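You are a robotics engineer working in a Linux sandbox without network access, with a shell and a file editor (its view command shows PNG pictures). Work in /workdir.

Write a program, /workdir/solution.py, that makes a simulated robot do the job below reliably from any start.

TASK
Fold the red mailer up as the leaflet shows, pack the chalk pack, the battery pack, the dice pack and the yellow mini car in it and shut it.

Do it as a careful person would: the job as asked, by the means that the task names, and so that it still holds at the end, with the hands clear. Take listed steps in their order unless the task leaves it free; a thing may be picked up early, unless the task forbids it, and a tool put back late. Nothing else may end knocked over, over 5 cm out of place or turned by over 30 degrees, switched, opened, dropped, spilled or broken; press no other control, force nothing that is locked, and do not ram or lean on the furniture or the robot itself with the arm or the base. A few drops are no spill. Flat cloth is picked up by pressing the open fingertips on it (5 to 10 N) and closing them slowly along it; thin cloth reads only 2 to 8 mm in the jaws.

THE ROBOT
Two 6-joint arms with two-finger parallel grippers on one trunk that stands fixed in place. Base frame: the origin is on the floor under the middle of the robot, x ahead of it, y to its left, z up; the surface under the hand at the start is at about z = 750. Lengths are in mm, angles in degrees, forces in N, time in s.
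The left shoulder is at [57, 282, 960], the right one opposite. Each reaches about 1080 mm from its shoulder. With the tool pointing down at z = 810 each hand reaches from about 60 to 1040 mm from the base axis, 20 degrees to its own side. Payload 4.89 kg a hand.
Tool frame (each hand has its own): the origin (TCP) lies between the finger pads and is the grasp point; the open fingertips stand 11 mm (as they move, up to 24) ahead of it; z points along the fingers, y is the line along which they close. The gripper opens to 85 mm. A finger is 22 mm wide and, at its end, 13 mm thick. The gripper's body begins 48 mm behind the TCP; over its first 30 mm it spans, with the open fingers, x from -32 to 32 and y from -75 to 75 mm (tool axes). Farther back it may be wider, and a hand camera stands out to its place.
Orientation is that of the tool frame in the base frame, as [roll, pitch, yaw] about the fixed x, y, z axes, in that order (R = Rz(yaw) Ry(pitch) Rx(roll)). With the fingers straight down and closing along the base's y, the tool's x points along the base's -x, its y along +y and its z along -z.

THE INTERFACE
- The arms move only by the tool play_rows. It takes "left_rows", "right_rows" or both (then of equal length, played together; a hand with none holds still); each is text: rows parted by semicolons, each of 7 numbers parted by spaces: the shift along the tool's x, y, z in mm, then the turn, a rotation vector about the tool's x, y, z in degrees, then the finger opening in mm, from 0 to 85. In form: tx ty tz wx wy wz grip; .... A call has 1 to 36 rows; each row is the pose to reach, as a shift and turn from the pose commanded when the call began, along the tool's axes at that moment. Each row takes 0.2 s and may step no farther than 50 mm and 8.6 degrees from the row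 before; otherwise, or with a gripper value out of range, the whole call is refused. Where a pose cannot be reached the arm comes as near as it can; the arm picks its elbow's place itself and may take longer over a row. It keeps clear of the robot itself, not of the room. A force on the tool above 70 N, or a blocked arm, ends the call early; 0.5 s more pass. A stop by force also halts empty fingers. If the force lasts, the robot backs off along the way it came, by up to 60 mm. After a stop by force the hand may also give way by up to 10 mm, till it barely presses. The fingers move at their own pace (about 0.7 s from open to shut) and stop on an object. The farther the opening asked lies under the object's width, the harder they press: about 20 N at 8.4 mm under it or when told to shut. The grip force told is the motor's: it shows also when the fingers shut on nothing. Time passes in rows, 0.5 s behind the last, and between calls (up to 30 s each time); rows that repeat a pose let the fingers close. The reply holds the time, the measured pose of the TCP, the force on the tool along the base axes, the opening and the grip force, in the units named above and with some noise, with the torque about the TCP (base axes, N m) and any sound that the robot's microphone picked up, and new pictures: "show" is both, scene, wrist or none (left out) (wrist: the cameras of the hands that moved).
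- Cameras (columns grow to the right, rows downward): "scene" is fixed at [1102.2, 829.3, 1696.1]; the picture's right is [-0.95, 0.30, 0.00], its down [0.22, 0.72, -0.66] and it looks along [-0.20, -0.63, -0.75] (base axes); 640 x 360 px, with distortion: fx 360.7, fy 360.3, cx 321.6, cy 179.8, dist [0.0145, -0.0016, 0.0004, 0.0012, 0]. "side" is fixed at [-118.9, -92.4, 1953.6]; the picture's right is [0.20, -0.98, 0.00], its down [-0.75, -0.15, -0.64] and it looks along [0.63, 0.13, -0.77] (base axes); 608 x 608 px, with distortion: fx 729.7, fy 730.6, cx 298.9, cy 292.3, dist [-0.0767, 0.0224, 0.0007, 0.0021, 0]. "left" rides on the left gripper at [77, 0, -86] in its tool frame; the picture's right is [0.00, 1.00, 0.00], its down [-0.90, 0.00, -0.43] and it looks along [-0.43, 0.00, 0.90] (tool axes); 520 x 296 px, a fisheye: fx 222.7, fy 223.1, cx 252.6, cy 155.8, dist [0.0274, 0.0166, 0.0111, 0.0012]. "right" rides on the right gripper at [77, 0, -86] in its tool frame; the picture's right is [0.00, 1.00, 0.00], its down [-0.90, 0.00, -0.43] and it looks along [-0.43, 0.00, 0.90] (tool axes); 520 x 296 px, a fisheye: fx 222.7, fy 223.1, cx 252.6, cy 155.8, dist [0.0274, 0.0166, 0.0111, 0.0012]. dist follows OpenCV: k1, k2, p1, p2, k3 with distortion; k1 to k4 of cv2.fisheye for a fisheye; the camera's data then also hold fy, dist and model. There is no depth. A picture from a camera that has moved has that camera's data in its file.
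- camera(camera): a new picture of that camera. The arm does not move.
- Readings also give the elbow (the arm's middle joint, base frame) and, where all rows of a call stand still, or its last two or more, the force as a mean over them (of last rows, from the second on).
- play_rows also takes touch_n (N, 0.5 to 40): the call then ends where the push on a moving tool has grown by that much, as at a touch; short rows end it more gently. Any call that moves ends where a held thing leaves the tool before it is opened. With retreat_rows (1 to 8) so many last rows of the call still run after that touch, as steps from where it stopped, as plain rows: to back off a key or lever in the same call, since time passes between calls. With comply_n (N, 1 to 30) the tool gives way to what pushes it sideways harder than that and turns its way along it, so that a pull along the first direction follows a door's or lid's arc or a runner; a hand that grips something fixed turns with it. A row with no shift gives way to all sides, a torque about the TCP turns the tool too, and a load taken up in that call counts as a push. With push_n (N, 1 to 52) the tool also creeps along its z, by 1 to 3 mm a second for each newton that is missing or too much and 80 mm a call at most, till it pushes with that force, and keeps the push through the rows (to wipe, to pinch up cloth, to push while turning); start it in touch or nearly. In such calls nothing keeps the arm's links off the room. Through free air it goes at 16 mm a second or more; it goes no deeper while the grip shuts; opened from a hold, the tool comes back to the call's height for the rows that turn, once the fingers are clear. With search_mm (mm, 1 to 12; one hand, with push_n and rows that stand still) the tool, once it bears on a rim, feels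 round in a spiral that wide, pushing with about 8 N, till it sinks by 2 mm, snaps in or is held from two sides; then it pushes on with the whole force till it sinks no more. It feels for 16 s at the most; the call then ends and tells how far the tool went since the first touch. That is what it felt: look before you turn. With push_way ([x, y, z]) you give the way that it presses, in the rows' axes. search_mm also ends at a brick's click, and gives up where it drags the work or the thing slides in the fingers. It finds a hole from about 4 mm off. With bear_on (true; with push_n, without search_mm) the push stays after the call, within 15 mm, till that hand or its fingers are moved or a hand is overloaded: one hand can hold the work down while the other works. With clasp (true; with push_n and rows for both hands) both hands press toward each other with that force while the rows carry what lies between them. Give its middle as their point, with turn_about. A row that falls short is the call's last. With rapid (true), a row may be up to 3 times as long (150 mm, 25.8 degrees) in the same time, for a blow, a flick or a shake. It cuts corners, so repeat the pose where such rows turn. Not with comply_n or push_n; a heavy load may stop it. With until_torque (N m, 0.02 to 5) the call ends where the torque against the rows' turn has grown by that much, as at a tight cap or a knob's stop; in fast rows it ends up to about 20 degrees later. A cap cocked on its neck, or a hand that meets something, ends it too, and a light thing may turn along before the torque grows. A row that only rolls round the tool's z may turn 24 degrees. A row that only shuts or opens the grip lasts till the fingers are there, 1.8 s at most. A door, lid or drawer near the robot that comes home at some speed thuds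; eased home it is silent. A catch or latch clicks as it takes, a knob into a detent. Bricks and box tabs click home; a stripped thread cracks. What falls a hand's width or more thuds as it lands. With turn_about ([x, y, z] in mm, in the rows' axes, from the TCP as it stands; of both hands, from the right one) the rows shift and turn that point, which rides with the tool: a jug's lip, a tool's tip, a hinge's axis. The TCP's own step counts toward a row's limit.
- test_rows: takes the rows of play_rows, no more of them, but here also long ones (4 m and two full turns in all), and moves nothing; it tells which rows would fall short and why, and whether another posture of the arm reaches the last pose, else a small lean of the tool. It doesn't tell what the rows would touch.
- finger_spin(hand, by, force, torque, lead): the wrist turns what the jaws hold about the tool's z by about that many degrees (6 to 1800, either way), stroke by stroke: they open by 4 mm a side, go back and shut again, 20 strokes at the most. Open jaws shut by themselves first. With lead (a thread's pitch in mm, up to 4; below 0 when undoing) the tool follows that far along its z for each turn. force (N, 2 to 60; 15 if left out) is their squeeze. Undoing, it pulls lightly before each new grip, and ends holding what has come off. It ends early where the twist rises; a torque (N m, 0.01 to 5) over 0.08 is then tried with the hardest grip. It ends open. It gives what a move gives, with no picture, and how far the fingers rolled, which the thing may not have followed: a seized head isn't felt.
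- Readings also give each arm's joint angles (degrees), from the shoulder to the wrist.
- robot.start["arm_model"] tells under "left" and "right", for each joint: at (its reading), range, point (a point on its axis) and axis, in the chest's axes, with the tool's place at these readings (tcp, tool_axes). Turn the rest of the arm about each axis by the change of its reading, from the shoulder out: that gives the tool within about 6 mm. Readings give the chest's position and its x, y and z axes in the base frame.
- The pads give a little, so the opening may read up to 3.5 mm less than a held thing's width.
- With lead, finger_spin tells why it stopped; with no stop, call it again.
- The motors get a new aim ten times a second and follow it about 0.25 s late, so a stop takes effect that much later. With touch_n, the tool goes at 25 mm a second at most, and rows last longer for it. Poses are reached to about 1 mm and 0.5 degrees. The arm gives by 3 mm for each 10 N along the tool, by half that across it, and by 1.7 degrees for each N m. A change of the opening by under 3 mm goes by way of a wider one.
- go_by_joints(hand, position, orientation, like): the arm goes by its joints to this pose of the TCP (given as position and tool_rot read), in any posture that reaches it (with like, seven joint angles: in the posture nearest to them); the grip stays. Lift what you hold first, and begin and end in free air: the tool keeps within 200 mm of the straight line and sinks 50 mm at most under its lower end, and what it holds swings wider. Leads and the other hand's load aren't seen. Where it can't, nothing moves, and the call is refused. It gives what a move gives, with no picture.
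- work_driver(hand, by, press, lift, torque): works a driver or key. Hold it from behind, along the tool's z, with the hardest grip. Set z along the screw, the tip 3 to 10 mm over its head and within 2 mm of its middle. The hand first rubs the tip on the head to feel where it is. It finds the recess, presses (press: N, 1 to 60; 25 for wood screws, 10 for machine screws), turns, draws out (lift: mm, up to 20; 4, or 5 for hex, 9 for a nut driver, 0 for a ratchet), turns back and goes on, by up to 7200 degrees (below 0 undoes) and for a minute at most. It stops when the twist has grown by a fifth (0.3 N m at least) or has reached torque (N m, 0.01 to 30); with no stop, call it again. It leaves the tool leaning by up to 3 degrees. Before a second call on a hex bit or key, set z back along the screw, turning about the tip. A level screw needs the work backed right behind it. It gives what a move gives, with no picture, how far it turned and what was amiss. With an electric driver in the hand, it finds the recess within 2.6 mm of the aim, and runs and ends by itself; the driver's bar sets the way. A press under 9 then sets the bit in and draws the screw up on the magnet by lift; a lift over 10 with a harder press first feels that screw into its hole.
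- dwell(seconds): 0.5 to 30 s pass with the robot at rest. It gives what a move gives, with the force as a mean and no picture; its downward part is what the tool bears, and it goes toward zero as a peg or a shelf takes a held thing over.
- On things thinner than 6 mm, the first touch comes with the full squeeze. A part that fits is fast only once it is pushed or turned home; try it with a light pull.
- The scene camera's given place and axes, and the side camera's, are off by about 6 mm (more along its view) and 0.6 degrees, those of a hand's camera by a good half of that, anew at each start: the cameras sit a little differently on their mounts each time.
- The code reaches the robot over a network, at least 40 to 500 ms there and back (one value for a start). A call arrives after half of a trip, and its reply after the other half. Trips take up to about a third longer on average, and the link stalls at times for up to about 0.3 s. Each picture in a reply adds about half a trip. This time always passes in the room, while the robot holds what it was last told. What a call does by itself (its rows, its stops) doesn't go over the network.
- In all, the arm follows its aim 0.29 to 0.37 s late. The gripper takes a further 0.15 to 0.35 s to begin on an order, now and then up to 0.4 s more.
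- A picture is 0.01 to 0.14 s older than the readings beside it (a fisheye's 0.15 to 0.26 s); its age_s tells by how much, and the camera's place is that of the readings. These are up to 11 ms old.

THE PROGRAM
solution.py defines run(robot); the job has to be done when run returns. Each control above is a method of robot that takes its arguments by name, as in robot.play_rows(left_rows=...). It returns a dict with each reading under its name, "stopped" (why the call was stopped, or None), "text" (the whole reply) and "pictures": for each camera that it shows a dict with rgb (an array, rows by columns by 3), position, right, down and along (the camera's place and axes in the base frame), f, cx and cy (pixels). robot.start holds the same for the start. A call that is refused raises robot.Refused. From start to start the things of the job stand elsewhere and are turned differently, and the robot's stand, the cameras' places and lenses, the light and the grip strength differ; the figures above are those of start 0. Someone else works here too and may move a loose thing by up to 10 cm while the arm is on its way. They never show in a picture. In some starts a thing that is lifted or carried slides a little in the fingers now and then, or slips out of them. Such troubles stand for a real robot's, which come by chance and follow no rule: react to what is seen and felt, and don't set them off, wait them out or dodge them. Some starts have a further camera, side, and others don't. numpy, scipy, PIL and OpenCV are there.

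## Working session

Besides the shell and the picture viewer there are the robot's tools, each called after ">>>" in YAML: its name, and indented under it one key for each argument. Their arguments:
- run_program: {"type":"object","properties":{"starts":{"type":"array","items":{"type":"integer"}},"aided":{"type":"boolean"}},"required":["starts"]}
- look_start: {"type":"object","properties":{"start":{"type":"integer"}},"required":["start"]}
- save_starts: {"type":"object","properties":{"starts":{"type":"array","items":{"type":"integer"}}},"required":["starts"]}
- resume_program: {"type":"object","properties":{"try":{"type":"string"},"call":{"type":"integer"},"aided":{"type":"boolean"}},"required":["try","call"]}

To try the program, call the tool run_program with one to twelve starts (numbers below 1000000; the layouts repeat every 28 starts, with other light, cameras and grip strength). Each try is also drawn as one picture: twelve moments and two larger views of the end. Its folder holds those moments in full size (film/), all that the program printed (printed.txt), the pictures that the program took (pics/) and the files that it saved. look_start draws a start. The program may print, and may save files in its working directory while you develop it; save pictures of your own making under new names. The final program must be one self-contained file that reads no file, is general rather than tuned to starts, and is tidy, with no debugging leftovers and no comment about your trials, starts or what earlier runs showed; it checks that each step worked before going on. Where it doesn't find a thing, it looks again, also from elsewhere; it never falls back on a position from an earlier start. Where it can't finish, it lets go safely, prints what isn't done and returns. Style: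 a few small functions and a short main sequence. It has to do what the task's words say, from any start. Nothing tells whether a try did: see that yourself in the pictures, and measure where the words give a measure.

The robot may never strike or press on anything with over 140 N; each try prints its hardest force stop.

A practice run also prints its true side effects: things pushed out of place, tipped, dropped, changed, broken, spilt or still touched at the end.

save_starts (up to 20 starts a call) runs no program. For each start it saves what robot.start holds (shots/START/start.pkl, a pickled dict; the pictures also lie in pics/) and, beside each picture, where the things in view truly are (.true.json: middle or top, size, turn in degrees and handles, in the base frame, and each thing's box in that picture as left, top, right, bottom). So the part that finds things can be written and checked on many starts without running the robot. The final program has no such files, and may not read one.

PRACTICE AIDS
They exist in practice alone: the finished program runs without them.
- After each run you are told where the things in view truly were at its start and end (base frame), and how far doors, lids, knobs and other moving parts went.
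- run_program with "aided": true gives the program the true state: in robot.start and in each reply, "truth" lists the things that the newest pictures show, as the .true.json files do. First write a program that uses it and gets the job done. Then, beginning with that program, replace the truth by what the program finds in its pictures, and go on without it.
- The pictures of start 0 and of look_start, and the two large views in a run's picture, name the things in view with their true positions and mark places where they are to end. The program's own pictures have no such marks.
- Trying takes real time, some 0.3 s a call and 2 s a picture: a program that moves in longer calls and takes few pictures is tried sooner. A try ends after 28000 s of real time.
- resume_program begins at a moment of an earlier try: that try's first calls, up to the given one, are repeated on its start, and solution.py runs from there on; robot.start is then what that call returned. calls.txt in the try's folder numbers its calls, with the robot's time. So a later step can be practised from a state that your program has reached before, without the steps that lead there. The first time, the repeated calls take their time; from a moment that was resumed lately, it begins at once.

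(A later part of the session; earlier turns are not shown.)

```bash
cd /workdir; cat src/70_steps.py
```

```text
# ---------------------------------------------------------------- folding
# A crease springs back by a good third, so each is bent well past square and held there for a while.

def pin(x, y, bearing, lean, camera=None):
    """The poses over and on a spot of the base where the shut fingers hold it down."""
    toward = heading(bearing)
    spot = tips(vec(x, y, CARD + 5 + 7 * sin(lean)), leaning(toward, lean, toward if camera is None else camera))
    return [spot.shifted(Z * 130), spot]


def nip(hand, edge, out, radius, camera, slant=0):
    """Raise a flat edge a little: press a finger pad against it and lift by friction."""
    def beside(gap, height, lean=2.5):
        return outer_tip(edge + gap * out + height * Z, out, lean, camera, slant)

    def lifted(angle, squeeze):
        return touch.shifted(Z * (2 + radius * sin(angle)) - out * (squeeze + radius * (1 - cos(angle))))

    hand.travel(beside(8, 75))
    for gap, lean in ((7, 2.5), (5, 1.3), (6, 2.5), (4, 1)):
        hand.look()
        hand.arrive(beside(8, 14, lean))
        hand.move(beside(gap, 4.5, lean))
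        hand.press(4)
        hand.move(*(hand.here.shifted(-out * gone) for gone in range(2, 24, 2)), touch_n=7)
        touch, squeeze = hand.here, 6.0
        for _ in range(3):
            hand.move(touch.shifted(-out * squeeze), step=1.6, hold=1)
            if hand.felt(out) > 13:
                break
            squeeze += np.clip((15.5 - hand.felt(out)) / 2.2, 1, 4)
        hand.move(*(lifted(angle, squeeze) for angle in np.linspace(200 / radius, 36, 7)))
        caught = hand.felt(out) > 2
        hand.move(lifted(28, .8 * squeeze), lifted(20, .5 * squeeze), lifted(14, -15), lifted(14, -25), beside(15, 55))
        if caught:
            return
    raise Trouble("the edge slips off the finger")


def scoop(hand, edge, out, radius, camera, top, slant=0):
    """Get a finger under a raised edge and swing it up."""
    def at(angle, clear=0):
        height = radius * np.radians(angle)
        under = np.interp(height, (0, 5, 15, 30, 50), (3, 5, 8, 11, 13)) - clear
        point = edge - out * radius + Z * 3 + (out * cos(angle) + Z * sin(angle)) * (radius - under)
        return outer_tip(point, out, np.interp(height, (0, 15), (15, 30)), camera, slant)

    hand.look()
    hand.arrive(at(0, 12).shifted(Z * 45), at(0, 12).shifted(Z * 8))
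    hand.move(at(0, 10), at(0), *(at(angle) for angle in np.linspace(250 / radius, top, 2 + top // 7)), hold=5)
    hand.move(*(at(angle) for angle in np.arange(top, .3 * top, -8)), at(.3 * top, 25), at(.3 * top, 35))
    hand.arrive(at(0, 25).shifted(Z * (radius * sin(top / 2) + 25)))


def sweeper(x, out, camera):
    """Poses of the shut fingers behind the front or back wall, by angle and distance from its crease."""
    def at(angle, radius=46, lean=None, aside=0):
        lean = np.clip(42 - .6 * (angle - 80), 0, 42) if lean is None else lean
        point = (x + aside) * X + out * (HALF_DEPTH + radius * cos(angle)) + Z * radius * sin(angle)
        return tips(point + 11 * (out * cos(lean) - Z * sin(lean)), leaning(out, lean, camera))
    return at


def raise_front(hand, mailer, x, camera, slants):
    edge = vec(x, -HALF_DEPTH - WALL, 0)
    if mailer.angles["front wall"] < 9:
        nip(hand, edge, -Y, WALL, camera, slants[0])
    else:
        hand.travel(outer_tip(edge - 12 * Y + 75 * Z, -Y, 15, camera, slants[1]))
    scoop(hand, edge, -Y, WALL, camera, 95, slants[1])


def fold_back(hand, mailer, s, camera):
    """Lift the lid by a wing, go under it and sweep the back wall over."""
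    at, wing = sweeper(67 * s, Y, camera), 50 * s
    if mailer.angles["back wall"] < 12:
        nip(hand, vec(117 * s, 211, 0), Y, 97, camera)
        scoop(hand, vec(117 * s, 212.5, 0), Y, 156, camera, 60)
    hand.travel(at(25, 205, 15, wing))
    hand.look({"back wall": 18, "lid": 10})
    hand.require(mailer.angles["back wall"] > 8, "the lid is still flat")
    hand.arrive(at(8, 185, 15, wing))
    under_wing = ((8, 150, 15), (20, 143, 25), (35, 138, 30), (50, 136, 35), (65, 134, 40), (80, 132, 42))
    hand.move(*(at(*spot, wing) for spot in under_wing), at(82, 120, 42), at(85, 80, 42), at(88, 48, 38), step=20)
    hand.move(*(at(angle) for angle in (*range(100, 160, 10), 158, 164, 170)))
    hand.wait(20)
    hand.move(*(at(angle) for angle in range(160, 70, -10)), at(72), at(65, 100, 45), at(50, 150, 30))


def fold_front(hand, mailer, x, camera):
    at = sweeper(x, -Y, camera)
    hand.travel(at(40, 130))
    hand.look()
    hand.arrive(at(26, 90))
    hand.move(at(22, 50), *(at(angle) for angle in (*range(40, 164, 12), 164)))
    hand.wait(20)
    hand.move(*(at(angle) for angle in (145, 135, 120, 105, 90, 72)), at(60, 115))


def fold_ears(hand, mailer, s):
    """Sweep the two ears of one side in with the shut fingers."""
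    R = turn(X, 10) @ leaning(s * X, 40, -Y)
    for end, name in ((-1, "front"), (1, "back")):
        def spot(x, y, z):
            return tips(vec(s * x, end * y, z), R)

        def at(angle):
            return spot(100 + 34 * cos(angle) + 13 * sin(angle), HALF_DEPTH - 34 * sin(angle) + 13 * cos(angle), 15)

        if mailer.angles[f"{SIDE[s]} {name} ear"] > 70:
            continue
        hand.travel(spot(175, 112, 75))
        hand.look()
        hand.arrive(spot(150, 112, 35))
        hand.move(spot(137, 108, 15), spot(137, 75, 15), *(at(angle) for angle in range(45, 151, 15)), step=25)
        hand.wait(5)
        hand.move(*(at(angle) for angle in range(135, 59, -15)), spot(165, 25, 50), spot(180, 25, 90))


def roll_side(hand, mailer, s):
    """Stand the outer wall up, roll the inner wall over the ears and press its tabs home."""
    def at(x, z, lean=0, grip=0):
        return tips(vec(s * x, 0, z), leaning(s * X, lean, -Y), grip)

    def under_strip(angle, radius, lean):
        return at(116 + radius * cos(angle), radius * sin(angle) - 10, lean, 35)

    outer, top, inner = (f"{SIDE[s]} {part}" for part in ("outer wall", "wall top", "inner wall"))
    if mailer.angles[outer] < 32:
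        nip(hand, 225.5 * s * X, s * X, 57, -Y)
        scoop(hand, 225.5 * s * X, s * X, 122, -Y, 108)
        hand.look({outer: 46, inner: 9})
        hand.require(mailer.angles[outer] > 32, "the side strip is still flat")
    if mailer.angles[top] + mailer.angles[inner] < 50:
        angle = np.clip(mailer.angles[outer], 42, 60) - 10
        hand.travel(under_strip(angle + 5, 150, 20))
        hand.look()
        hand.move(under_strip(angle, 125, 28), under_strip(angle + 8, 108, 34), at(165, 75, 40, 35), at(125, 80, 45, 35), step=20)
        hand.move(at(100, 68, 42, 35), at(92, 55, 38, 35), step=8)
    else:
        behind_curl = at(95 + WALL * cos(mailer.angles[outer]), min(55, 8 + WALL * sin(mailer.angles[outer])), 42, 50)
        hand.travel(behind_curl.backed(60))
        hand.look()
        hand.move(behind_curl, at(92, 55, 38, 35), step=8)
    hand.move(at(90, 40, 20, 35), at(88, 22, 5, 36), at(88, 6, 0, 36), step=8)
    hand.move(*(at(105.5 - grip / 2, 6 + .15 * (36 - grip), 0, grip) for grip in range(33, 8, -3)), at(100, 10), hold=6)
    hand.press(14)
    hand.wait(4)
    hand.move(at(100, 8, 0, 22), hold=3)
    hand.arrive(at(100, 78, 0, 22))
    hand.grip(0, hold=3)
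    hand.move(at(99, 66))
    hand.press(25, rows=9)
    hand.ease_off()
    hand.arrive(at(115, 115))


LID_STOP = 24.0


def lid_stop(s):
    """The poses of a hand that holds the base down while the lid lies against its body."""
    spot = tips(vec(-18 * s, -14, CARD + 8), leaning(Y, LID_STOP, -Y))
    ahead = tips(vec(-18 * s, -25, 130), leaning(Y, 0, -Y))
    return [ahead, tips(vec(-18 * s, -25, 40), leaning(Y, 10, -Y)), spot]


def fold_wing(hand, mailer, s):
    """Push a wing round from behind, then squeeze it against the lid."""
    hinge, up, inside = mailer.lid_axes(LID_STOP + 1.5)
    R = axes(-s * X * sin(44) - up * cos(44), s * X)

    def at(out, ahead, grip=38, height=55):
        return tips(hinge + s * X * (WING_ROOT + out) + inside * (ahead - grip / 2) + up * height, R, grip)

    hand.travel(at(95, -25, height=80))
    hand.look()
    hand.arrive(at(60, -28))
    hand.move(at(34, -26), at(34, -12), at(35, 0), at(33, 12), at(25, 24), at(13, 28), at(0, 28), at(-27, 28), step=8)
    hand.move(at(-27, 11, 13), hold=4)
    hand.wait(14)
    hand.move(at(-27, 28), at(40, 28), step=8)
    hand.arrive(at(85, 28, height=85))


def fold_tuck(hand, mailer, x, camera):
    """Pinch the tuck flap and crease it, though not so far that it loses the spring that keeps the lid shut."""
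    def at(angle, lean, distance=20, grip=0):
        hinge, up, inside = mailer.lid_axes(lean)
        along = up * cos(angle) + inside * sin(angle)
        return tips(hinge + up * LID + along * distance + x * X, axes(-along, camera), grip)

    hand.travel(at(mailer.angles["tuck flap"], mailer.lid_lean, 85, 40))
    hand.look({name: mailer.angles[name] for name in ("lid", "tuck flap")})
    angle, lean = mailer.angles["tuck flap"], mailer.lid_lean
    hand.arrive(at(angle, lean, 66, 40))
    hand.move(at(angle, lean, 20, 40))
    hand.grip(0, hold=3)
    hand.move(*(at(angle + (110 - angle) * t, lean + (45 - lean) * min(1, 1.5 * t)) for t in np.linspace(0, 1, 16)))
    hand.wait(1)
    hand.move(*(at(110 - 45 * t, 45 - 12 * t) for t in np.linspace(0, 1, 8)))
    hand.grip(30, hold=3)
    hand.arrive(at(65, 33, 95, 30))


# ---------------------------------------------------------------- packing and shutting

BITE = 4.0


def grasp(rig, name, spot, span):
    """The better of the two grasps across a spot, with the fingertips on the table's level."""
    def merit(pose):
        arm = posture(name, [pose.shifted(Z * 40), pose.shifted(Z * 120)])
        card = gap_to_card(rig.mailer.tree(), arm.balls, rig.mailer.place[None], TOOL)
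        return min(rig.room.margin(arm)[0], card[0], 15) + np.trace(pose.R.T @ rig.hands[name].aim.R)

    return max((tips(spot.p, axes(-Z, s * spot.R[:, 0]), min(span + 20, 85)) for s in BOTH), key=merit)


def hover(rig, name, good, onward):
    """Come down over a good till it is seen to lie right below.  Gives where it and the others lie."""
    hand, spots = rig.hands[name], search(rig, name, good)
    for _ in range(5):
        above = grasp(rig, name, spots[good], good.size[1]).shifted(Z * 100)
        make_room(rig, name, [above.shifted(-Z * 100), *between([above, *onward], 80, 40)])
        hand.travel(above, WORLD)
        aimed, spots = spots[good], search(rig, name, good)
        if norm(spots[good].p - aimed.p) < 12 and norm(hand.aim.p - above.p) < 8:
            hand.arrive(grasp(rig, name, spots[good], good.size[1]).shifted(Z * 45), frame=WORLD)
            close_up = spot_good(*shoot(rig, [name]), rig.room, good)
            if close_up and norm(close_up.p - spots[good].p) < 9:
                return spots
            hand.arrive(above, frame=WORLD)
            spots = search(rig, name, good)
    raise Trouble(f"the {good.name} does not stay put")


def shift_for_room(room, spots, good):
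    """By how much a good has to be moved on the board for the fingers to fit in between it and the others."""
    shifts = np.array([(x, y, 0) for x in range(-60, 61, 10) for y in range(-60, 61, 10)], float)
    body, fingers = (spots[good].apply(rim_of(rectangle(size), 8)[0]) + shifts[:, None]
                     for size in (good.size, (24, good.size[1] + 46)))
    gaps = np.min([np.full(len(shifts), 8.0)] + [block(spot, other.size).distance(np.hstack([body, fingers]) + Z).min(-1)
                                                 for other, spot in spots.items() if other != good], 0)
    if gaps[norm(shifts).argmin()] > 0:
        return None
    overhang = block(on_table(*room.board), BOARD).distance(body).max(-1).clip(min=0)
    return shifts[np.argmax(gaps - overhang - norm(shifts) / 15)]


def take(rig, name, spot, span):
    """Feel for what a good lies on and take it across this span.  Gives the grasp."""
    hand, low = rig.hands[name], grasp(rig, name, spot, span)
    hand.arrive(low.shifted(Z * 45), frame=WORLD)
    hand.move(low.shifted(-Z * 3), touch_n=3, step=4, frame=WORLD)
    floor = hand.measured().p[2] - low.p[2]
    hand.require(floor < BOARD[2] + 5, "something is in the way of the fingers")
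    held = tips(spot.p + Z * (floor + BITE), low.R, span)
    hand.move(held.opened(low.grip), held.opened(0), hold=5, frame=WORLD)
    hand.require(hand.opening > 12, "the fingers have missed")
    return held.opened(0)


def put_back(rig, name, held):
    """Set a good down where it was taken or, if the hand cannot get there, on whatever is below."""
    hand, above = rig.hands[name], held.shifted(Z * 60)
    with contextlib.suppress(Trouble):
        make_room(rig, name, between([hand.aim, hand.aim.shifted(Z * 100), above], 80, 40))
        hand.move(hand.aim.shifted(Z * 60), frame=WORLD)
        hand.travel(above, WORLD)
    hand.move(hand.aim.shifted(Z * (held.p[2] - BOARD[2] - 5 - hand.aim.p[2])), touch_n=3, step=4, frame=WORLD)
    hand.grip(hand.opening + 14, hold=3)


def put_in(hand, mailer, good):
    """Set a good down in the mailer, then shove it to the left to make room for the next."""
    width = good.size[1]

    def at(x, height, grip=0, span=width):
        return tips(vec(x, 3, CARD + BITE + height), axes(-Z, -Y), span).opened(grip)

    hand.travel(at(good.set_down, 105))
    hand.look()
    hand.require(hand.opening > 12, f"the {good.name} has slipped out")
    hand.arrive(at(good.set_down, 80))
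    hand.move(at(good.set_down, -2), touch_n=3, step=5)
    hand.require(hand.here.p[2] < at(0, 30).p[2], f"the {good.name} does not go in")
    hand.grip(max(width, hand.opening) + 6, hold=3)
    hand.move(hand.here.shifted(Z * 34), step=10)
    if good.shove_to is not None:
        start, end = good.set_down + width / 2 + 20, good.shove_to + width / 2 + 13
        hand.grip(0, hold=3)
        hand.move(at(start, 34, span=0), at(start, 1, span=0), at(end, 1, span=0), at(end + 6, 1, span=0), step=8)
    hand.arrive(hand.here.shifted(Z * 110))


def wall_pin(s):
    """The poses of a hand that holds the mailer down by the top of a side wall, clear of the lid."""
    R, across = leaning(s * X, 48, -Y), s * X * cos(48) - Z * sin(48)
    return [tips(vec(s * x, -5, z) + across * 18, R, 36) for x, z in ((125, 130), (100.5, 85), (100.5, 65))]


def shut_lid(hand, mailer, x, camera):
    """Straddle lid and tuck flap: one fingertip brings the lid down, the other steers the flap behind the wall."""
    span, reach = 46.0, 36.0

    def at(gape, back, lean=0, grip=85):
        hinge, up, inside = mailer.bent({"back wall": 91}).lid_axes(gape - 90)
        across = -Y * cos(lean) - Z * sin(lean)
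        corner = hinge + up * (LID + CARD / 2) + x * X - inside * CARD / 2
        point = corner - up * back
        point = point + across * min(0, (corner - point) @ across)
        return tips(point + across * grip / 2, leaning(-Y, lean, camera), grip)

    def steering(gape, tuck):
        back = np.sqrt(span ** 2 - (reach * sin(tuck)) ** 2) - reach * cos(tuck)
        return at(gape, back, atan(reach * sin(tuck), back + reach * cos(tuck)) - gape, span), back

    gape = 90 + mailer.lid_lean
    if gape > 55:
        hand.travel(at(gape + 10, 10).shifted(Z * 70))
        hand.look({"lid": mailer.angles["lid"]})
        gape = 90 + mailer.lid_lean
        hand.arrive(at(gape + 10, 10))
        lowering = (at(g, np.interp(g, (35, 90), (16, 10))) for g in np.linspace(gape, 35, 16))
        hand.require(not hand.move(*lowering, touch_n=22), "something is in the way of the lid")
        hand.move(*(at(35, 16, grip=grip) for grip in np.linspace(85, span, 11)[1:]), hold=2)
    else:
        hand.travel(at(35, 16, grip=span).shifted(Z * 70))
        hand.look()
        hand.move(at(35, 16, grip=span), step=6)
    hand.snap()
    hand.move(*(steering(35, tuck)[0] for tuck in range(62, 115, 4)))
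    hand.snap()
    hand.move(*(steering(g, 114)[0] for g in range(33, 24, -2)), steering(23, 112)[0], steering(22, 108)[0])
    hand.snap()
    back = steering(22, 108)[1]
    hand.move(*(at(21, back, lean, span + 24 - lean) for lean in (20, 16, 12, 8, 4, 0)))
    hand.snap()
    hand.move(*(at(g, back, grip=70) for g in range(18, -1, -3)))
    hand.press(10)
    hand.require(hand.here.apply(Z * finger_length(70))[2] < WALL + 4, "the lid does not go down")
    hand.snap()
    hand.wait(10)
    hand.move(hand.here.shifted(Z * 15), step=3)
    hand.arrive(hand.here.shifted(Z * 90))
```

```bash
cd /workdir; cat src/30_arms.py src/40_robot.py
```

```text
# ---------------------------------------------------------------- the arms and the room as solids

UPPER_ARM, FOREARM, WRIST_LINK, WRIST_OFFSET, WRIST_TO_TCP = 425.0, 392.2, 100.0, 134.0, 242.0
SHOULDER = {"left": vec(60, 420, 960), "right": vec(60, -420, 960)}
ARM_RADII = vec(62, 62, 62, 62, 50, 50, 50, 58, 46, 46, 48, 44, 42)
TOOL_RADII = vec(11, 11, 16, 16, 34, 34, 42, 24)
RADII = np.r_[ARM_RADII, TOOL_RADII]
KEEP_APART = RADII + np.r_[[8] * 8, 13, 8, 5, 0, -2, -5, -5, -5, -5, -3, -3, 2, -4]
TOOL, FOREARM_ON, LINKS = slice(len(ARM_RADII), None), slice(4, None), slice(4, 10)
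Posture = namedtuple("Posture", "balls slack")


def tool_balls(grip):
    """Centres of balls that fill the gripper and its camera, in the tool's frame."""
    finger, tip = grip / 2 + 5, finger_length(grip)
    return np.array([(0, finger, tip - 11), (0, -finger, tip - 11), (0, finger + 8, tip - 42),
                     (0, -finger - 8, tip - 42), (0, 38, -72), (0, -38, -72), (0, 0, -120), (77, 0, -90)])


def posture(name, poses, places=None):
    """An arm along a path, which is given in the base frame or else in the mailer's at each of the places.

    Gives the centres of balls that fill the arm and how far it stays from its limits, by place and pose.
    """
    origin, spin = np.zeros((1, 3)), np.eye(3)[None]
    if places is not None:
        origin, spin = at_height(places[:, :2], TABLE), turn(Z, places[:, 2])
    p = origin[:, None] + np.array([pose.p for pose in poses]) @ spin.transpose(0, 2, 1)
    R = spin[:, None] @ np.array([pose.R for pose in poses])
    hand, shoulder, z = (1 if name == "right" else -1), SHOULDER[name], R[..., 2]
    wrist = p - WRIST_TO_TCP * z
    reach = wrist - shoulder
    radius = np.maximum(norm(reach[..., :2]), WRIST_OFFSET)
    out = heading(atan(reach[..., 1], reach[..., 0]) - hand * np.degrees(np.arcsin(WRIST_OFFSET / radius)))
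    inward = hand * np.cross(Z, out)
    pitch = atan(dot(z, out), -z[..., 2])[..., None]
    link = out * cos(pitch) + Z * sin(pitch)
    knuckle = wrist - WRIST_LINK * link
    far, high = dot(knuckle - shoulder, out), knuckle[..., 2] - shoulder[2]
    span = np.hypot(far, high)
    bend = np.degrees(np.arccos(np.clip((span ** 2 - UPPER_ARM ** 2 - FOREARM ** 2) / (2 * UPPER_ARM * FOREARM), -1, 1)))
    lift = atan(far, high) - atan(FOREARM * sin(bend), UPPER_ARM + FOREARM * cos(bend))
    elbow = shoulder + UPPER_ARM * (out * sin(lift)[..., None] + Z * cos(lift)[..., None])
    cuff = knuckle - 127 * inward
    roll = atan(-dot(R[..., 0], np.cross(z, link)), -dot(R[..., 0], link))
    slack = np.min([UPPER_ARM + FOREARM - span, radius - WRIST_OFFSET - 50, 4 * (157.5 - bend), 4 * (lift + 90),
                    4 * (lift + bend + pitch[..., 0] + 60), 4 * (174 - abs(roll)), 400 * (.93 - abs(dot(z, inward))),
                    cuff[..., 2] - TABLE - 73], 0)
    slack[:, 1:][abs(np.diff(roll)) > 180] = -100
    arm = [shoulder + 138 * inward + t * (elbow - shoulder) for t in (0, .5, 1)]
    arm += [elbow + t * (cuff - elbow) for t in (0, .3, .55, .8, 1)]
    arm += [knuckle - 20 * link, knuckle + 30 * link, wrist - 20 * z, wrist + 30 * z, wrist + 80 * z]
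    tool = p[..., None, :] + np.array([tool_balls(pose.grip) for pose in poses]) @ R.swapaxes(-1, -2)
    return Posture(np.concatenate([np.stack(arm, -2), tool], -2).astype(np.float32), slack)


def gap_between(balls, still):
    """The least gap, by place, between an arm on its path and the other at rest."""
    squares = dot(balls, balls)[..., None] + dot(still, still)[..., None, :] - 2 * balls @ still.swapaxes(-1, -2)
    return (np.sqrt(np.maximum(squares.min(-3), 0)) - KEEP_APART[:, None] - KEEP_APART).min((-1, -2))


def gap_to_card(card, balls, places, part=LINKS):
    """The least gap, by place, between a part of an arm on its path and the points of the mailer in a tree."""
    local = (balls[..., part, :] - at_height(places[:, :2], TABLE)[:, None, None]) @ turn(Z, places[:, 2])[:, None]
    return (card.query(local, distance_upper_bound=110)[0] - RADII[part]).min((-1, -2))


class Solid:
    """A convex solid, bounded by planes, each given as a point and an outward normal."""

    def __init__(self, *planes):
        self.planes = planes
        self.normals = np.array([normal for _, normal in planes], np.float32)
        self.offsets = np.array([point @ normal for point, normal in planes], np.float32)

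    def distance(self, points):
        return (self.normals @ points.reshape(-1, 3).T - self.offsets[:, None]).max(0).reshape(points.shape[:-1])


def block(frame, size):
    """A block that stands on the frame's origin."""
    sides = [(frame.apply(s * axis * half), frame.R @ (s * axis))
             for axis, half in ((X, size[0] / 2), (Y, size[1] / 2)) for s in BOTH]
    return Solid(*sides, (frame.apply(Z * size[2]), Z))


DEPTH, SHEET, BOARD = 600, (420, 297), (150, 300, 9)
LEANING_SHEET = Pose(SHEET[1] / 2 * vec(0, sin(30), cos(30)), turn(X, 60))


def leaflet_sheet(place):
    return on_table(*place) @ LEANING_SHEET


class Room:
    """The places of the table's front edge, the leaflet and the board, and what has to keep clear of them."""

    def __init__(self, table, leaflet, board):
        self.table, self.leaflet, self.board = table, leaflet, board

    def solids(self):
        table, sheet = on_table(*self.table), leaflet_sheet(self.leaflet)
        tent = block(on_table(*self.leaflet) @ Pose(130 * Y, np.eye(3)), (SHEET[0], 260, 260))
        return (Solid((table.apply(DEPTH * Y), -table.R[:, 1])), Solid(*tent.planes, (sheet.p, sheet.R[:, 2])),
                block(on_table(0, 0, 0), (380, 1160, 60)), block(on_table(*self.board), (*BOARD[:2], 32)))

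    def gap(self, points, radii=0.0, over_board=False):
        return np.min([solid.distance(points) for solid in self.solids()[:3 if over_board else 4]], 0) - radii

    def support(self, points):
        """How far points lie within the table's front edge and between the things that stand on it."""
        x, y, _ = np.moveaxis(on_table(*self.table).inverse().apply(points), -1, 0)
        ends = on_table(*self.table).inverse().apply(at_height(np.array([self.leaflet[:2], self.board[:2]]), TABLE))[:, 0]
        return np.minimum(y, np.minimum(x - ends.min() + 80, ends.max() + 80 - x))

    def margin(self, arm):
        """How far an arm stays from its limits and from the room, by place."""
        return np.minimum(arm.slack, self.gap(arm.balls, RADII).min(-1)).min(-1)

    def mailer_margin(self, mailer, places, over_board=False):
        """How far the mailer stays from other things and its base from the table's edge, by place."""
        def margin(some):
            gaps = self.gap(placed(points, some), 0, over_board)
            return np.minimum(gaps.min(-1), self.support(placed(FACES["base"], some)).min(-1))

        points = mailer.points()
        return in_batches(margin, places, 500)

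# ---------------------------------------------------------------- moving the hands

class Rig:
    """The robot, its latest readings and what is known of the room and the mailer."""

    def __init__(self, robot):
        self.robot, self.readings, self.heard = robot, dict(robot.start), ""
        self.room, self.mailer, self.expected = None, Mailer(), {}
        self.mounts = {camera: np.zeros(6) for camera in CAMERAS}
        self.hands = {name: Hand(self, name) for name in HANDS}

    def call(self, control, **arguments):
        reply = getattr(self.robot, control)(**arguments)
        self.readings.update(reply)
        self.heard += " ".join(re.findall(r"heard:.*", reply["text"]))
        return reply


class Hand:
    """One hand.  Poses and directions are in the mailer's frame unless another is named."""

    def __init__(self, rig, name):
        self.rig, self.name = rig, name
        self.aim = self.measured().opened(min(self.opening, 85))

    def reading(self, what):
        return np.array(self.rig.readings[f"{self.name}_{what}"], float)

    @property
    def opening(self):
        return float(self.reading("opening"))

    @property
    def here(self):
        return self.rig.mailer.frame.inverse() @ self.aim

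    def measured(self):
        return Pose(self.reading("position"), Rotation.from_euler("xyz", self.reading("tool_rot"), True).as_matrix())

    def felt(self, direction):
        """The force on the tool along a direction."""
        return self.reading("wrist_force") @ self.rig.mailer.frame.R @ direction

    def take_stock(self):
        """Work out the commanded pose anew from the measured one and from how the arm gives under load."""
        pose = self.measured()
        load = pose.R.T @ self.reading("wrist_force")
        give = load * (.17, .17, .3) if norm(load) > 2.5 else np.zeros(3)
        self.aim = pose.shifted(-pose.R @ give).opened(self.aim.grip)

    def one_call(self, rows):
        """How many of the rows fit in one call, and that call's argument."""
        steps = [self.aim.inverse() @ row for row in rows[:36]]
        count = max(1, len(list(itertools.takewhile(lambda step: np.trace(step.R) > -.7, steps))))
        table = [(*step.p, *Rotation.from_matrix(step.R).as_rotvec(degrees=True), np.clip(step.grip, 0, 85)) for step in steps]
        return count, {f"{self.name}_rows": "; ".join(" ".join(f"{number:.2f}" for number in row) for row in table[:count])}

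    def can_follow(self, path):
        """Whether the robot itself finds the path clear of its body and of the other arm."""
        return "would meet" not in self.rig.robot.test_rows(**self.one_call(path)[1])["text"]

    def play(self, rows, **options):
        """Play rows in the base frame, in as many calls as it takes.  Tells whether a touch ended them."""
        while rows:
            count, text = self.one_call(rows)
            reply = self.rig.call("play_rows", **text, **options)
            self.aim, stopped, short = rows[count - 1], reply["stopped"], "out of reach" in reply["text"]
            if stopped or short or "push_n" in options:
                self.take_stock()
            if stopped and "held thing left" in stopped:
                done = int(re.search(r"row (\d+)", stopped).group(1))
                rows = between([self.aim, rows[done - 1]]) + rows[done:]
            elif stopped and "touch_n" in options:
                return True
            elif stopped:
                raise Trouble(f"the {self.name} arm was stopped: {stopped}")
            else:
                self.require(not short or norm(self.aim.p - rows[count - 1].p) < 6, f"the {self.name} hand fell short")
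                rows = rows[count:]
        return False

    def move(self, *poses, step=45, hold=0, frame=None, **options):
        frame = frame or self.rig.mailer.frame
        rows = between([self.aim] + [frame @ pose for pose in poses], step)
        return self.play(rows + rows[-1:] * hold, **options)

    def arrive(self, *poses, frame=None):
        """Move through free air and make sure of where the hand has come to."""
        self.move(*poses, frame=frame)
        goal = self.aim
        self.take_stock()
        if norm(self.aim.p - goal.p) > 3.5:
            self.move(goal, frame=WORLD)
            self.take_stock()
        self.require(norm(self.aim.p - goal.p) < 7, f"the {self.name} hand fell short")

    def travel(self, pose, frame=None):
        """Go to a pose in free air by a way that is clear of everything."""
        goal = (frame or self.rig.mailer.frame) @ pose
        self.arrive(*clear_way(self.rig, self.name, goal, 200), frame=WORLD)

    def grip(self, opening, hold=2):
        self.move(self.here.opened(opening), hold=hold)

    def press(self, force, rows=6, aside=0.0, **options):
        way = [float(part) for part in self.aim.R.T @ -Z]
        self.play([self.aim.shifted(aside)] * rows, push_n=force, push_way=way, **options)

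    def bear_down(self, force):
        """Press straight down, give way to any sideways strain, and go on pressing while the other hand works."""
        self.press(force, 8, bear_on=True)
        self.press(force, 4, self.reading("wrist_force") * (.15, .15, 0), bear_on=True)

    def ease_off(self):
        self.move(self.measured().shifted(Z * 18).opened(self.aim.grip), frame=WORLD)
        self.take_stock()

    def wait(self, seconds):
        self.rig.call("dwell", seconds=seconds)

    def look(self, expected=(), tolerance=16):
        """Measure the mailer again, which has to lie about where it lay when the step was planned."""
        before = self.rig.mailer.place
        measure(self.rig, shoot(self.rig), dict(expected))
        self.require(apart(self.rig.mailer.place, before) < tolerance, "the mailer has moved")

    def back_out(self):
        """Let go, and draw the fingers out of whatever they were doing."""
        self.take_stock()
        if self.reading("grasp_force") > 3 and self.opening > 1:
            self.grip(min(85, self.opening + 16))
        low = 210 - (self.aim.p[2] - TABLE)
        if low > 0:
            self.move(self.aim.backed(min(low, 70)), self.aim.backed(min(low, 70)).shifted(Z * low / 2), frame=WORLD, step=15)

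    def require(self, condition, complaint):
        if not condition:
            raise Trouble(complaint)


class Rehearsal:
    """Stands in for a hand: notes the poses that a step asks for and has everything go well."""

    opening = 0.0

    def __init__(self):
        self.poses, self.footing = [], []

    @property
    def here(self):
        return self.poses[-1]

    def move(self, *poses, **options):
        self.poses += poses

    arrive = travel = move

    def press(self, force, rows=6):
        """Note the fingers that need the table under them.  Before the front wall the other finger will do."""
        self.footing += [tip for tip in self.here.apply(tool_balls(self.here.grip)[:2]) if tip[1] > -HALF_DEPTH]

    def felt(self, direction):
        return 20.0

    def nothing(self, *arguments, **options):
        pass

    grip = ease_off = wait = look = require = nothing
```

```bash
cd /workdir; cat src/60_plan.py src/65_looking.py
```

```text
# ---------------------------------------------------------------- planning

PLENTY, SCANT, LIFT = 40.0, 13.0, 70.0
Way = namedtuple("Way", "hand work pin worth", defaults=[PLENTY])


class NoRoom(Trouble):
    """There is no place for the mailer at which a step leaves the margin that was asked for."""


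def standing(rig, name):
    return posture(name, [rig.hands[name].aim]).balls


def free_gaps(rig, name, poses):
    """The least gaps that an arm on a path leaves to its limits, the other arm, the room, the mailer and the table."""
    arm = posture(name, poses)
    balls = arm.balls[0]
    card = rig.mailer.tree(rig.expected).query(rig.mailer.frame.inverse().apply(balls))[0]
    gaps = np.array([rig.room.gap(balls), card, balls[..., 2] - TABLE + 10]) - RADII
    return np.r_[arm.slack.min(), gap_between(arm.balls, standing(rig, OTHER[name])) - 10, gaps.min((1, 2))]


def arched_path(name, start, goal, bulges, the_long_way):
    """Poses from start to goal, with the tool rolling the short or the long way round.

    The wrist swings round the shoulder.  It bulges out at either end, by a radius, a bearing and a height.
    """
    def twist(R):
        rest = axes(R[:, 2], X).T @ R
        return atan(rest[1, 0], rest[0, 0])

    def polar(pose):
        x, y, z = pose.backed(WRIST_TO_TCP).p - SHOULDER[name]
        return vec(np.hypot(x, y), atan(y, x), z)

    roll, ends = wrap(twist(goal.R) - twist(start.R)), np.array([polar(start), polar(goal)])
    roll -= the_long_way * np.copysign(360, roll)
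    count, poses = 6 + int(max(abs(roll) / 30, np.ptp(ends[:, 1]) / 15)), []
    for t, out in [(0, 0), *((t, 1) for t in np.linspace(0, 1, count)), (1, 0)]:
        R = axes((1 - t) * start.R[:, 2] + t * goal.R[:, 2], X) @ turn(Z, twist(start.R) + t * roll)
        radius, bearing, height = (1 - t, t) @ (ends + out * bulges)
        wrist = Pose(SHOULDER[name] + radius * heading(bearing) + height * Z, R, start.grip + t * (goal.grip - start.grip))
        poses.append(wrist.backed(-WRIST_TO_TCP))
    return poses


def clear_way(rig, name, goal, detours=0):
    """The shortest of several arched paths to the goal, and of so many odd ones, that keeps clear of everything."""
    hand, passable = rig.hands[name], []
    wanted = np.minimum(free_gaps(rig, name, [hand.aim]), free_gaps(rig, name, [goal])).clip(max=25) - 4
    plain = sorted((vec(out, 0, up) for up in (0, 50, 110, 180, 260) for out in (0, -70, -160, 90)), key=norm)
    odd = np.random.default_rng(0).uniform((-200, -25, 0), (250, 25, 330), (detours, 2, 3))
    for bulges, the_long_way in itertools.product([*plain, *sorted(odd, key=np.linalg.norm)], (False, True)):
        path = arched_path(name, hand.aim, goal, bulges, the_long_way)
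        gaps = free_gaps(rig, name, between(path, 30, 20))
        if (gaps >= wanted).all():
            if hand.can_follow(path[1:]):
                return path
        elif (gaps > wanted.clip(max=0) - 5).all():
            passable.append(((wanted - gaps).max(), path))
    for _, path in sorted(passable, key=lambda pair: pair[0])[:8]:
        if hand.can_follow(path[1:]):
            return path
    raise Trouble(f"no clear way for the {name} hand")


def viewpoint(target, bearing, tilt, distance):
    """The tool pose whose camera looks at the target from this side, tilt and distance."""
    R = leaning(heading(bearing), tilt - 10, heading(bearing))
    eye = target + distance * (heading(bearing) * sin(tilt) + Z * cos(tilt))
    return Pose(eye - R @ (77, 0, -86), R, 85)


def go_to_first(rig, name, poses, suits=lambda pose: True):
    """Take the hand to the first of the poses that suits and that it can get to."""
    for pose in poses:
        if free_gaps(rig, name, [pose]).min() > 25 and suits(pose):
            with contextlib.suppress(Trouble):
                rig.hands[name].arrive(*clear_way(rig, name, pose), frame=WORLD)
                return True
    return False


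def watch(rig, name, suits=lambda pose: True):
    """Take the hand to its own side of the mailer, with its camera on it."""
    target = rig.mailer.frame.apply(vec(0, 30, 40))
    home = SHOULDER[name] - target
    outward = -1 if name == "left" else 1
    views = itertools.product((440, 540, 660), (10, -10, 30, -30, 55, -55, 80, -80), (42, 28, 55))
    return go_to_first(rig, name, (viewpoint(target, atan(home[1], home[0]) + outward * aside, tilt, distance)
                                   for distance, aside, tilt in views), suits)


def parks(name):
    """Poses in which a hand is out of the way."""
    return [Pose(SHOULDER[name] + 380 * heading(bearing) + height * Z, axes(-Z, -heading(bearing)), 85)
            for height in (150, 330) for bearing in vec(0, 30, 60, 90) * (1 if name == "left" else -1)]


def make_room(rig, name, path):
    """Get the other hand out of the way of this one's path, given in the base frame, and if it can of its way there."""
    other, approach = OTHER[name], arched_path(name, rig.hands[name].aim, path[0], 0, False)
    for poses, gap in ((approach + path, 35), (path, 35), (path, 15), (path, 0)):
        def clear(pose, balls=posture(name, poses).balls, gap=gap):
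            return gap_between(balls, posture(other, [pose]).balls)[0] > gap

        if clear(rig.hands[other].aim) or watch(rig, other, clear) or go_to_first(rig, other, parks(other), clear):
            return
    raise Trouble(f"the {other} hand cannot make room")


def rehearse(work, mailer):
    """The poses that tell whether a piece of work fits, and the points that need the table under them."""
    hand = Rehearsal()
    work(hand, mailer)
    kept = hand.poses[:1]
    for pose in hand.poses:
        marks = np.array([(0, 0, -WRIST_TO_TCP), (80, 0, 0)])
        if min(norm(pose.apply(marks) - seen.apply(marks)).max() for seen in kept) > 15:
            kept.append(pose)
    return kept, np.array([0 * Z, *hand.footing])


def rate_ways(room, step, mailer, places):
    """The margin that each way of doing a step leaves, by way and place.  It counts only up to the way's worth."""
    rehearsals = {work: rehearse(work, mailer) for work in {way.work for way in step.ways}}
    card = mailer.tree(step.result)

    def rate(some):
        arms, margins = {}, []

        def arm(name, path):
            if (name, id(path)) not in arms:
                held = posture(name, path, some)
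                margin = np.minimum(room.margin(held), PLENTY)
                fits = margin > 0
                margin[fits] = np.minimum(margin[fits], gap_to_card(card, held.balls[fits], some[fits]))
                arms[name, id(path)] = held.balls, margin
            return arms[name, id(path)]

        for way in step.ways:
            path, footing = rehearsals[way.work]
            worker, margin = arm(way.hand, path)
            margin = np.minimum(margin, room.support(placed(footing, some)).min(-1))
            if way.pin:
                holder, holder_margin = arm(OTHER[way.hand], way.pin)
                margin = np.minimum(margin, holder_margin)
                fits = margin > 0
                margin[fits] = np.minimum(margin[fits], gap_between(worker[fits], holder[fits, -1:]))
            if step.errands:
                margin = np.minimum(margin, gap_to_card(card, posture(way.hand, step.errands).balls, some, FOREARM_ON))
            margins.append(np.minimum(margin, way.worth))
        return margins

    return in_batches(rate, places, 150)


def lies_clear(room, step, mailer, places):
    """How clear of everything the mailer lies before and after a step, by place."""
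    return np.minimum(*(room.mailer_margin(shape, places) for shape in (mailer, mailer.bent(step.result))))


def ways_that_fit(rig, step, enough):
    """The ways in which a step can be done where the mailer lies, the roomiest first."""
    here = rig.mailer.place[None]
    if lies_clear(rig.room, step, rig.mailer, here)[0] < -5:
        return []
    margins = rate_ways(rig.room, step, rig.mailer, here)[:, 0]
    return [step.ways[i] for i in np.argsort(-margins, kind="stable") if margins[i] > enough]


def best_next_place(rig, steps, places, effort, enough):
    """The index of the place at which the most of the coming steps fit well, for the least effort."""
    score, live, mailer, best = -effort / 150, np.flatnonzero(np.isfinite(effort)), rig.mailer, None
    for step in steps:
        live = live[lies_clear(rig.room, step, mailer, places[live]) > enough - 6]
        live = np.random.default_rng(0).permutation(live)[:4000]
        margins = np.atleast_2d(rate_ways(rig.room, step, mailer, places[live])).max(0)
        live, margins = live[margins > enough], margins[margins > enough]
        if not len(live):
            break
        score[live] += 5 + 6 * np.log(1.5 * margins / enough)
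        best = max([*live, *([] if best is None else [best])], key=score.__getitem__)
        mailer = mailer.bent(step.result)
    if best is None:
        raise NoRoom("there is no room for it")
    return best


def grip_margin(rig, name, poses, places):
    """How far an arm in these poses stays from its limits, the room, the mailer and the other arm, by place."""
    def margin(some):
        arm = posture(name, poses, some)
        room = rig.room.margin(arm)
        fits = room > -20
        idle = np.max([gap_between(arm.balls[fits], balls[None, None]) for balls in parked], 0)
        room[fits] = np.min([room[fits], gap_to_card(card, arm.balls[fits], some[fits]), idle], 0)
        return room

    card, parked = rig.mailer.tree(), posture(OTHER[name], parks(OTHER[name])[1::2]).balls[0]
    return in_batches(margin, places, 2000)


def move_graph(rig, places, grips, lift, enough):
    """The moves between the places of a lattice, in one layer for each grip and a first one for having let go.

    Mailer and arm have to keep a margin, unless they have less of it already.  Tight places cost more,
    and so do those over the board, where the mailer has to be lifted.
    """
    def where(mask, function):
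        values = np.full(len(listed), -np.inf)
        values[mask] = function(listed[mask])
        return values

    listed, here = places.reshape(-1, 3), rig.mailer.place[None]
    near = (rig.room.support(at_height(listed[:, :2], TABLE)) > 40) & (abs(listed - here)[:, :2].max(1) < 390)
    clear = where(near, lambda some: rig.room.mailer_margin(rig.mailer, some))
    aloft = where(near, lambda some: rig.room.mailer_margin(rig.mailer, some, lift > 0))
    least = min(enough * .75 - 2, rig.room.mailer_margin(rig.mailer, here)[0] - 2)
    wanted = np.clip(max(grip_margin(rig, *grip, here)[0] for grip in grips) - 3, -15, 2.75 * enough - 6)
    node, links = np.arange(len(listed)).reshape(places.shape[:3]), []
    for layer, (name, (before, grip)) in enumerate(grips, 1):
        margin = where(aloft > least, lambda some: grip_margin(rig, name, [grip, grip.shifted(lift * Z)], some))
        held, offset = margin > wanted, layer * len(listed)
        toll = 1 + np.clip(5 - np.minimum(aloft, margin) / 5, 0, 20) ** 2 / 2 + 8 * (clear <= least)
        a = np.flatnonzero(where(held & (clear > least), lambda some: grip_margin(rig, name, [before], some)) > wanted)
        links.append((np.full(len(a), 250.0), a, a + offset))
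        a = np.flatnonzero(held)
        for shift in ((1, 0, 0), (0, 1, 0), (0, 0, 1), (1, 1, 0), (1, -1, 0)):
            b = np.roll(node, shift, (0, 1, 2)).ravel()[a]
            links.append((20 * norm(vec(*shift)) * (toll[a] + toll[b])[held[b]] / 2, a[held[b]] + offset, b[held[b]] + offset))
    lengths, *ends = map(np.concatenate, zip(*links))
    return sparse.csr_matrix((lengths, ends), (len(listed) * (len(grips) + 1),) * 2)


def route(rig, steps, grips, flat, shunned, enough):
    """The legs, each a grip and a row of places, by which the mailer is best moved for the coming steps."""
    offsets, turns = np.arange(-400, 401, 10 if flat else 20), [0] if flat else np.arange(-180, 180, 10)
    places = np.stack(np.meshgrid(offsets, offsets, turns, indexing="ij"), -1) + rig.mailer.place
    listed = places.reshape(-1, 3)
    start = apart(listed, rig.mailer.place).argmin()
    effort, before = sparse.csgraph.dijkstra(move_graph(rig, places, grips, 0 if flat else LIFT, enough), False, start, True)
    effort = effort[:len(listed)] + 900 * np.any([apart(listed, place) < 100 for place in shunned], 0)
    effort[start] = np.inf
    nodes = [best_next_place(rig, steps, listed, effort, enough + 4)]
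    while nodes[0] != start:
        nodes.insert(0, before[nodes[0]])
    return [(grips[layer - 1], listed[[node % len(listed) for node in leg]])
            for layer, leg in itertools.groupby(nodes, lambda node: node // len(listed)) if layer]


def smoothed(track):
    """Closely spaced places along a track, which start and end gently."""
    track = np.c_[track[:, :2], np.unwrap(track[:, 2], period=360)]
    return ndimage.uniform_filter1d(np.repeat(track[[0, *range(len(track)), -1]], 4, 0), 8, 0, mode="nearest")[3:-2]

# ---------------------------------------------------------------- looking

def shoot(rig, cameras=CAMERAS):
    rig.call("dwell", seconds=.5)
    return [View(rig, camera, rig.call("camera", camera=camera)["pictures"][camera]) for camera in cameras]


def measure(rig, views, expected):
    """Bring the mailer's place and the expected creases up to date.  Tells how well the views bear them out."""
    known = rig.mailer
    seen, share = measure_mailer(views, [known.bent(expected), known][:1 + bool(expected)], list(expected))
    if share > .4:
        known.place = (known.place + seen.place) / 2 if apart(known.place, seen.place) < 4 else seen.place
        known.angles.update({name: seen.angles[name] for name in expected})
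    return share


def survey(rig, expected=()):
    """Look at the mailer from both sides, from elsewhere if need be, and at the board."""
    used, rig.expected = [], dict(expected)
    for _ in range(4):
        for name in HANDS:
            watch(rig, name, lambda pose: all(norm(pose.p - place) > 100 for place in used))
        views = shoot(rig)
        if measure(rig, views, rig.expected) > .55:
            rig.expected = {}
            board, score = best_place(in_all([*map(board_score, views)]), rig.room.board, (105, 105, 24), (15, 15, 8))
            rig.room.board = board if score > .5 else rig.room.board
            return
        used += [hand.aim.p for hand in rig.hands.values()]
    raise Trouble("the mailer cannot be made out")


def peer(rig, name, target, asides):
    """Take the hand to where its camera looks down on the target from close by."""
    home = atan(*(SHOULDER[name] - target)[1::-1])
    return go_to_first(rig, name, [viewpoint(target, home + aside, tilt, distance)
                                   for aside in asides for tilt in (15, 25) for distance in (330, 280)])


def overview(rig):
    """Find the blank and the room roughly; if the arms hide them, draw these back."""
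    for _ in range(3):
        rig.room = None
        views = shoot(rig)
        try:
            rig.room = find_room(views, find_blank(views[0]))
            rig.mailer = Mailer(find_blank(views[0]))
            return
        except Trouble as trouble:
            complaint = trouble
        for name, hand in rig.hands.items():
            hand.move(hand.aim.shifted((SHOULDER[name] + vec(330, 0, 150) - hand.aim.p) / 2), frame=WORLD)
    raise complaint


def get_bearings(rig):
    """Find everything, and learn from several pictures of the flat blank how the cameras sit on their mounts."""
    for wanted in (.88, .8, .7, .6):
        overview(rig)
        views = []
        for name in HANDS:
            watch(rig, name)
        for name in HANDS:
            for aside in (-80, 80):
                peer(rig, name, rig.mailer.frame.apply(vec(0, 60, 0)), (aside, .7 * aside, .4 * aside))
                views += shoot(rig, [name])
            watch(rig, name)
        views += shoot(rig, HANDS)
        rig.mailer.place = best_place(overlap(views, rig.mailer), rig.mailer.place, (60, 60, 8), (10, 10, 4))[0]
        views += shoot(rig, ["scene"])
        fit_outline(views, rig.mailer, dict.fromkeys(CREASES, .01), rig.mounts, (14, 10, 8, 5, 3, 3))
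        if agreement(views, rig.mailer) > wanted:
            rig.room = find_room(views, rig.mailer.place)
            return
        for mount in rig.mounts.values():
            mount[:] = 0
    raise Trouble("the pictures of the blank do not agree")


def search(rig, name, good):
    """Where a good lies, and any others in view.  The hand looks from where it stands, then all round board and mailer."""
    board, box = on_table(*rig.room.board).p, rig.mailer.frame.p
    around = [middle + 170 * heading(bearing) for middle in (board, box) for bearing in (0, 90, 180, 270)]
    for target in [None, board, box, (board + box) / 2, *around]:
        if target is None or peer(rig, name, target, (0, 40, -40, 80, -80)):
            view, = shoot(rig, [name])
            spots = {other: spot for other in GOODS if (spot := spot_good(view, rig.room, other))}
            if good in spots and norm(spots[good].p - view.pose.p) < 560:
                return spots
    raise Trouble(f"the {good.name} is not to be found")
```

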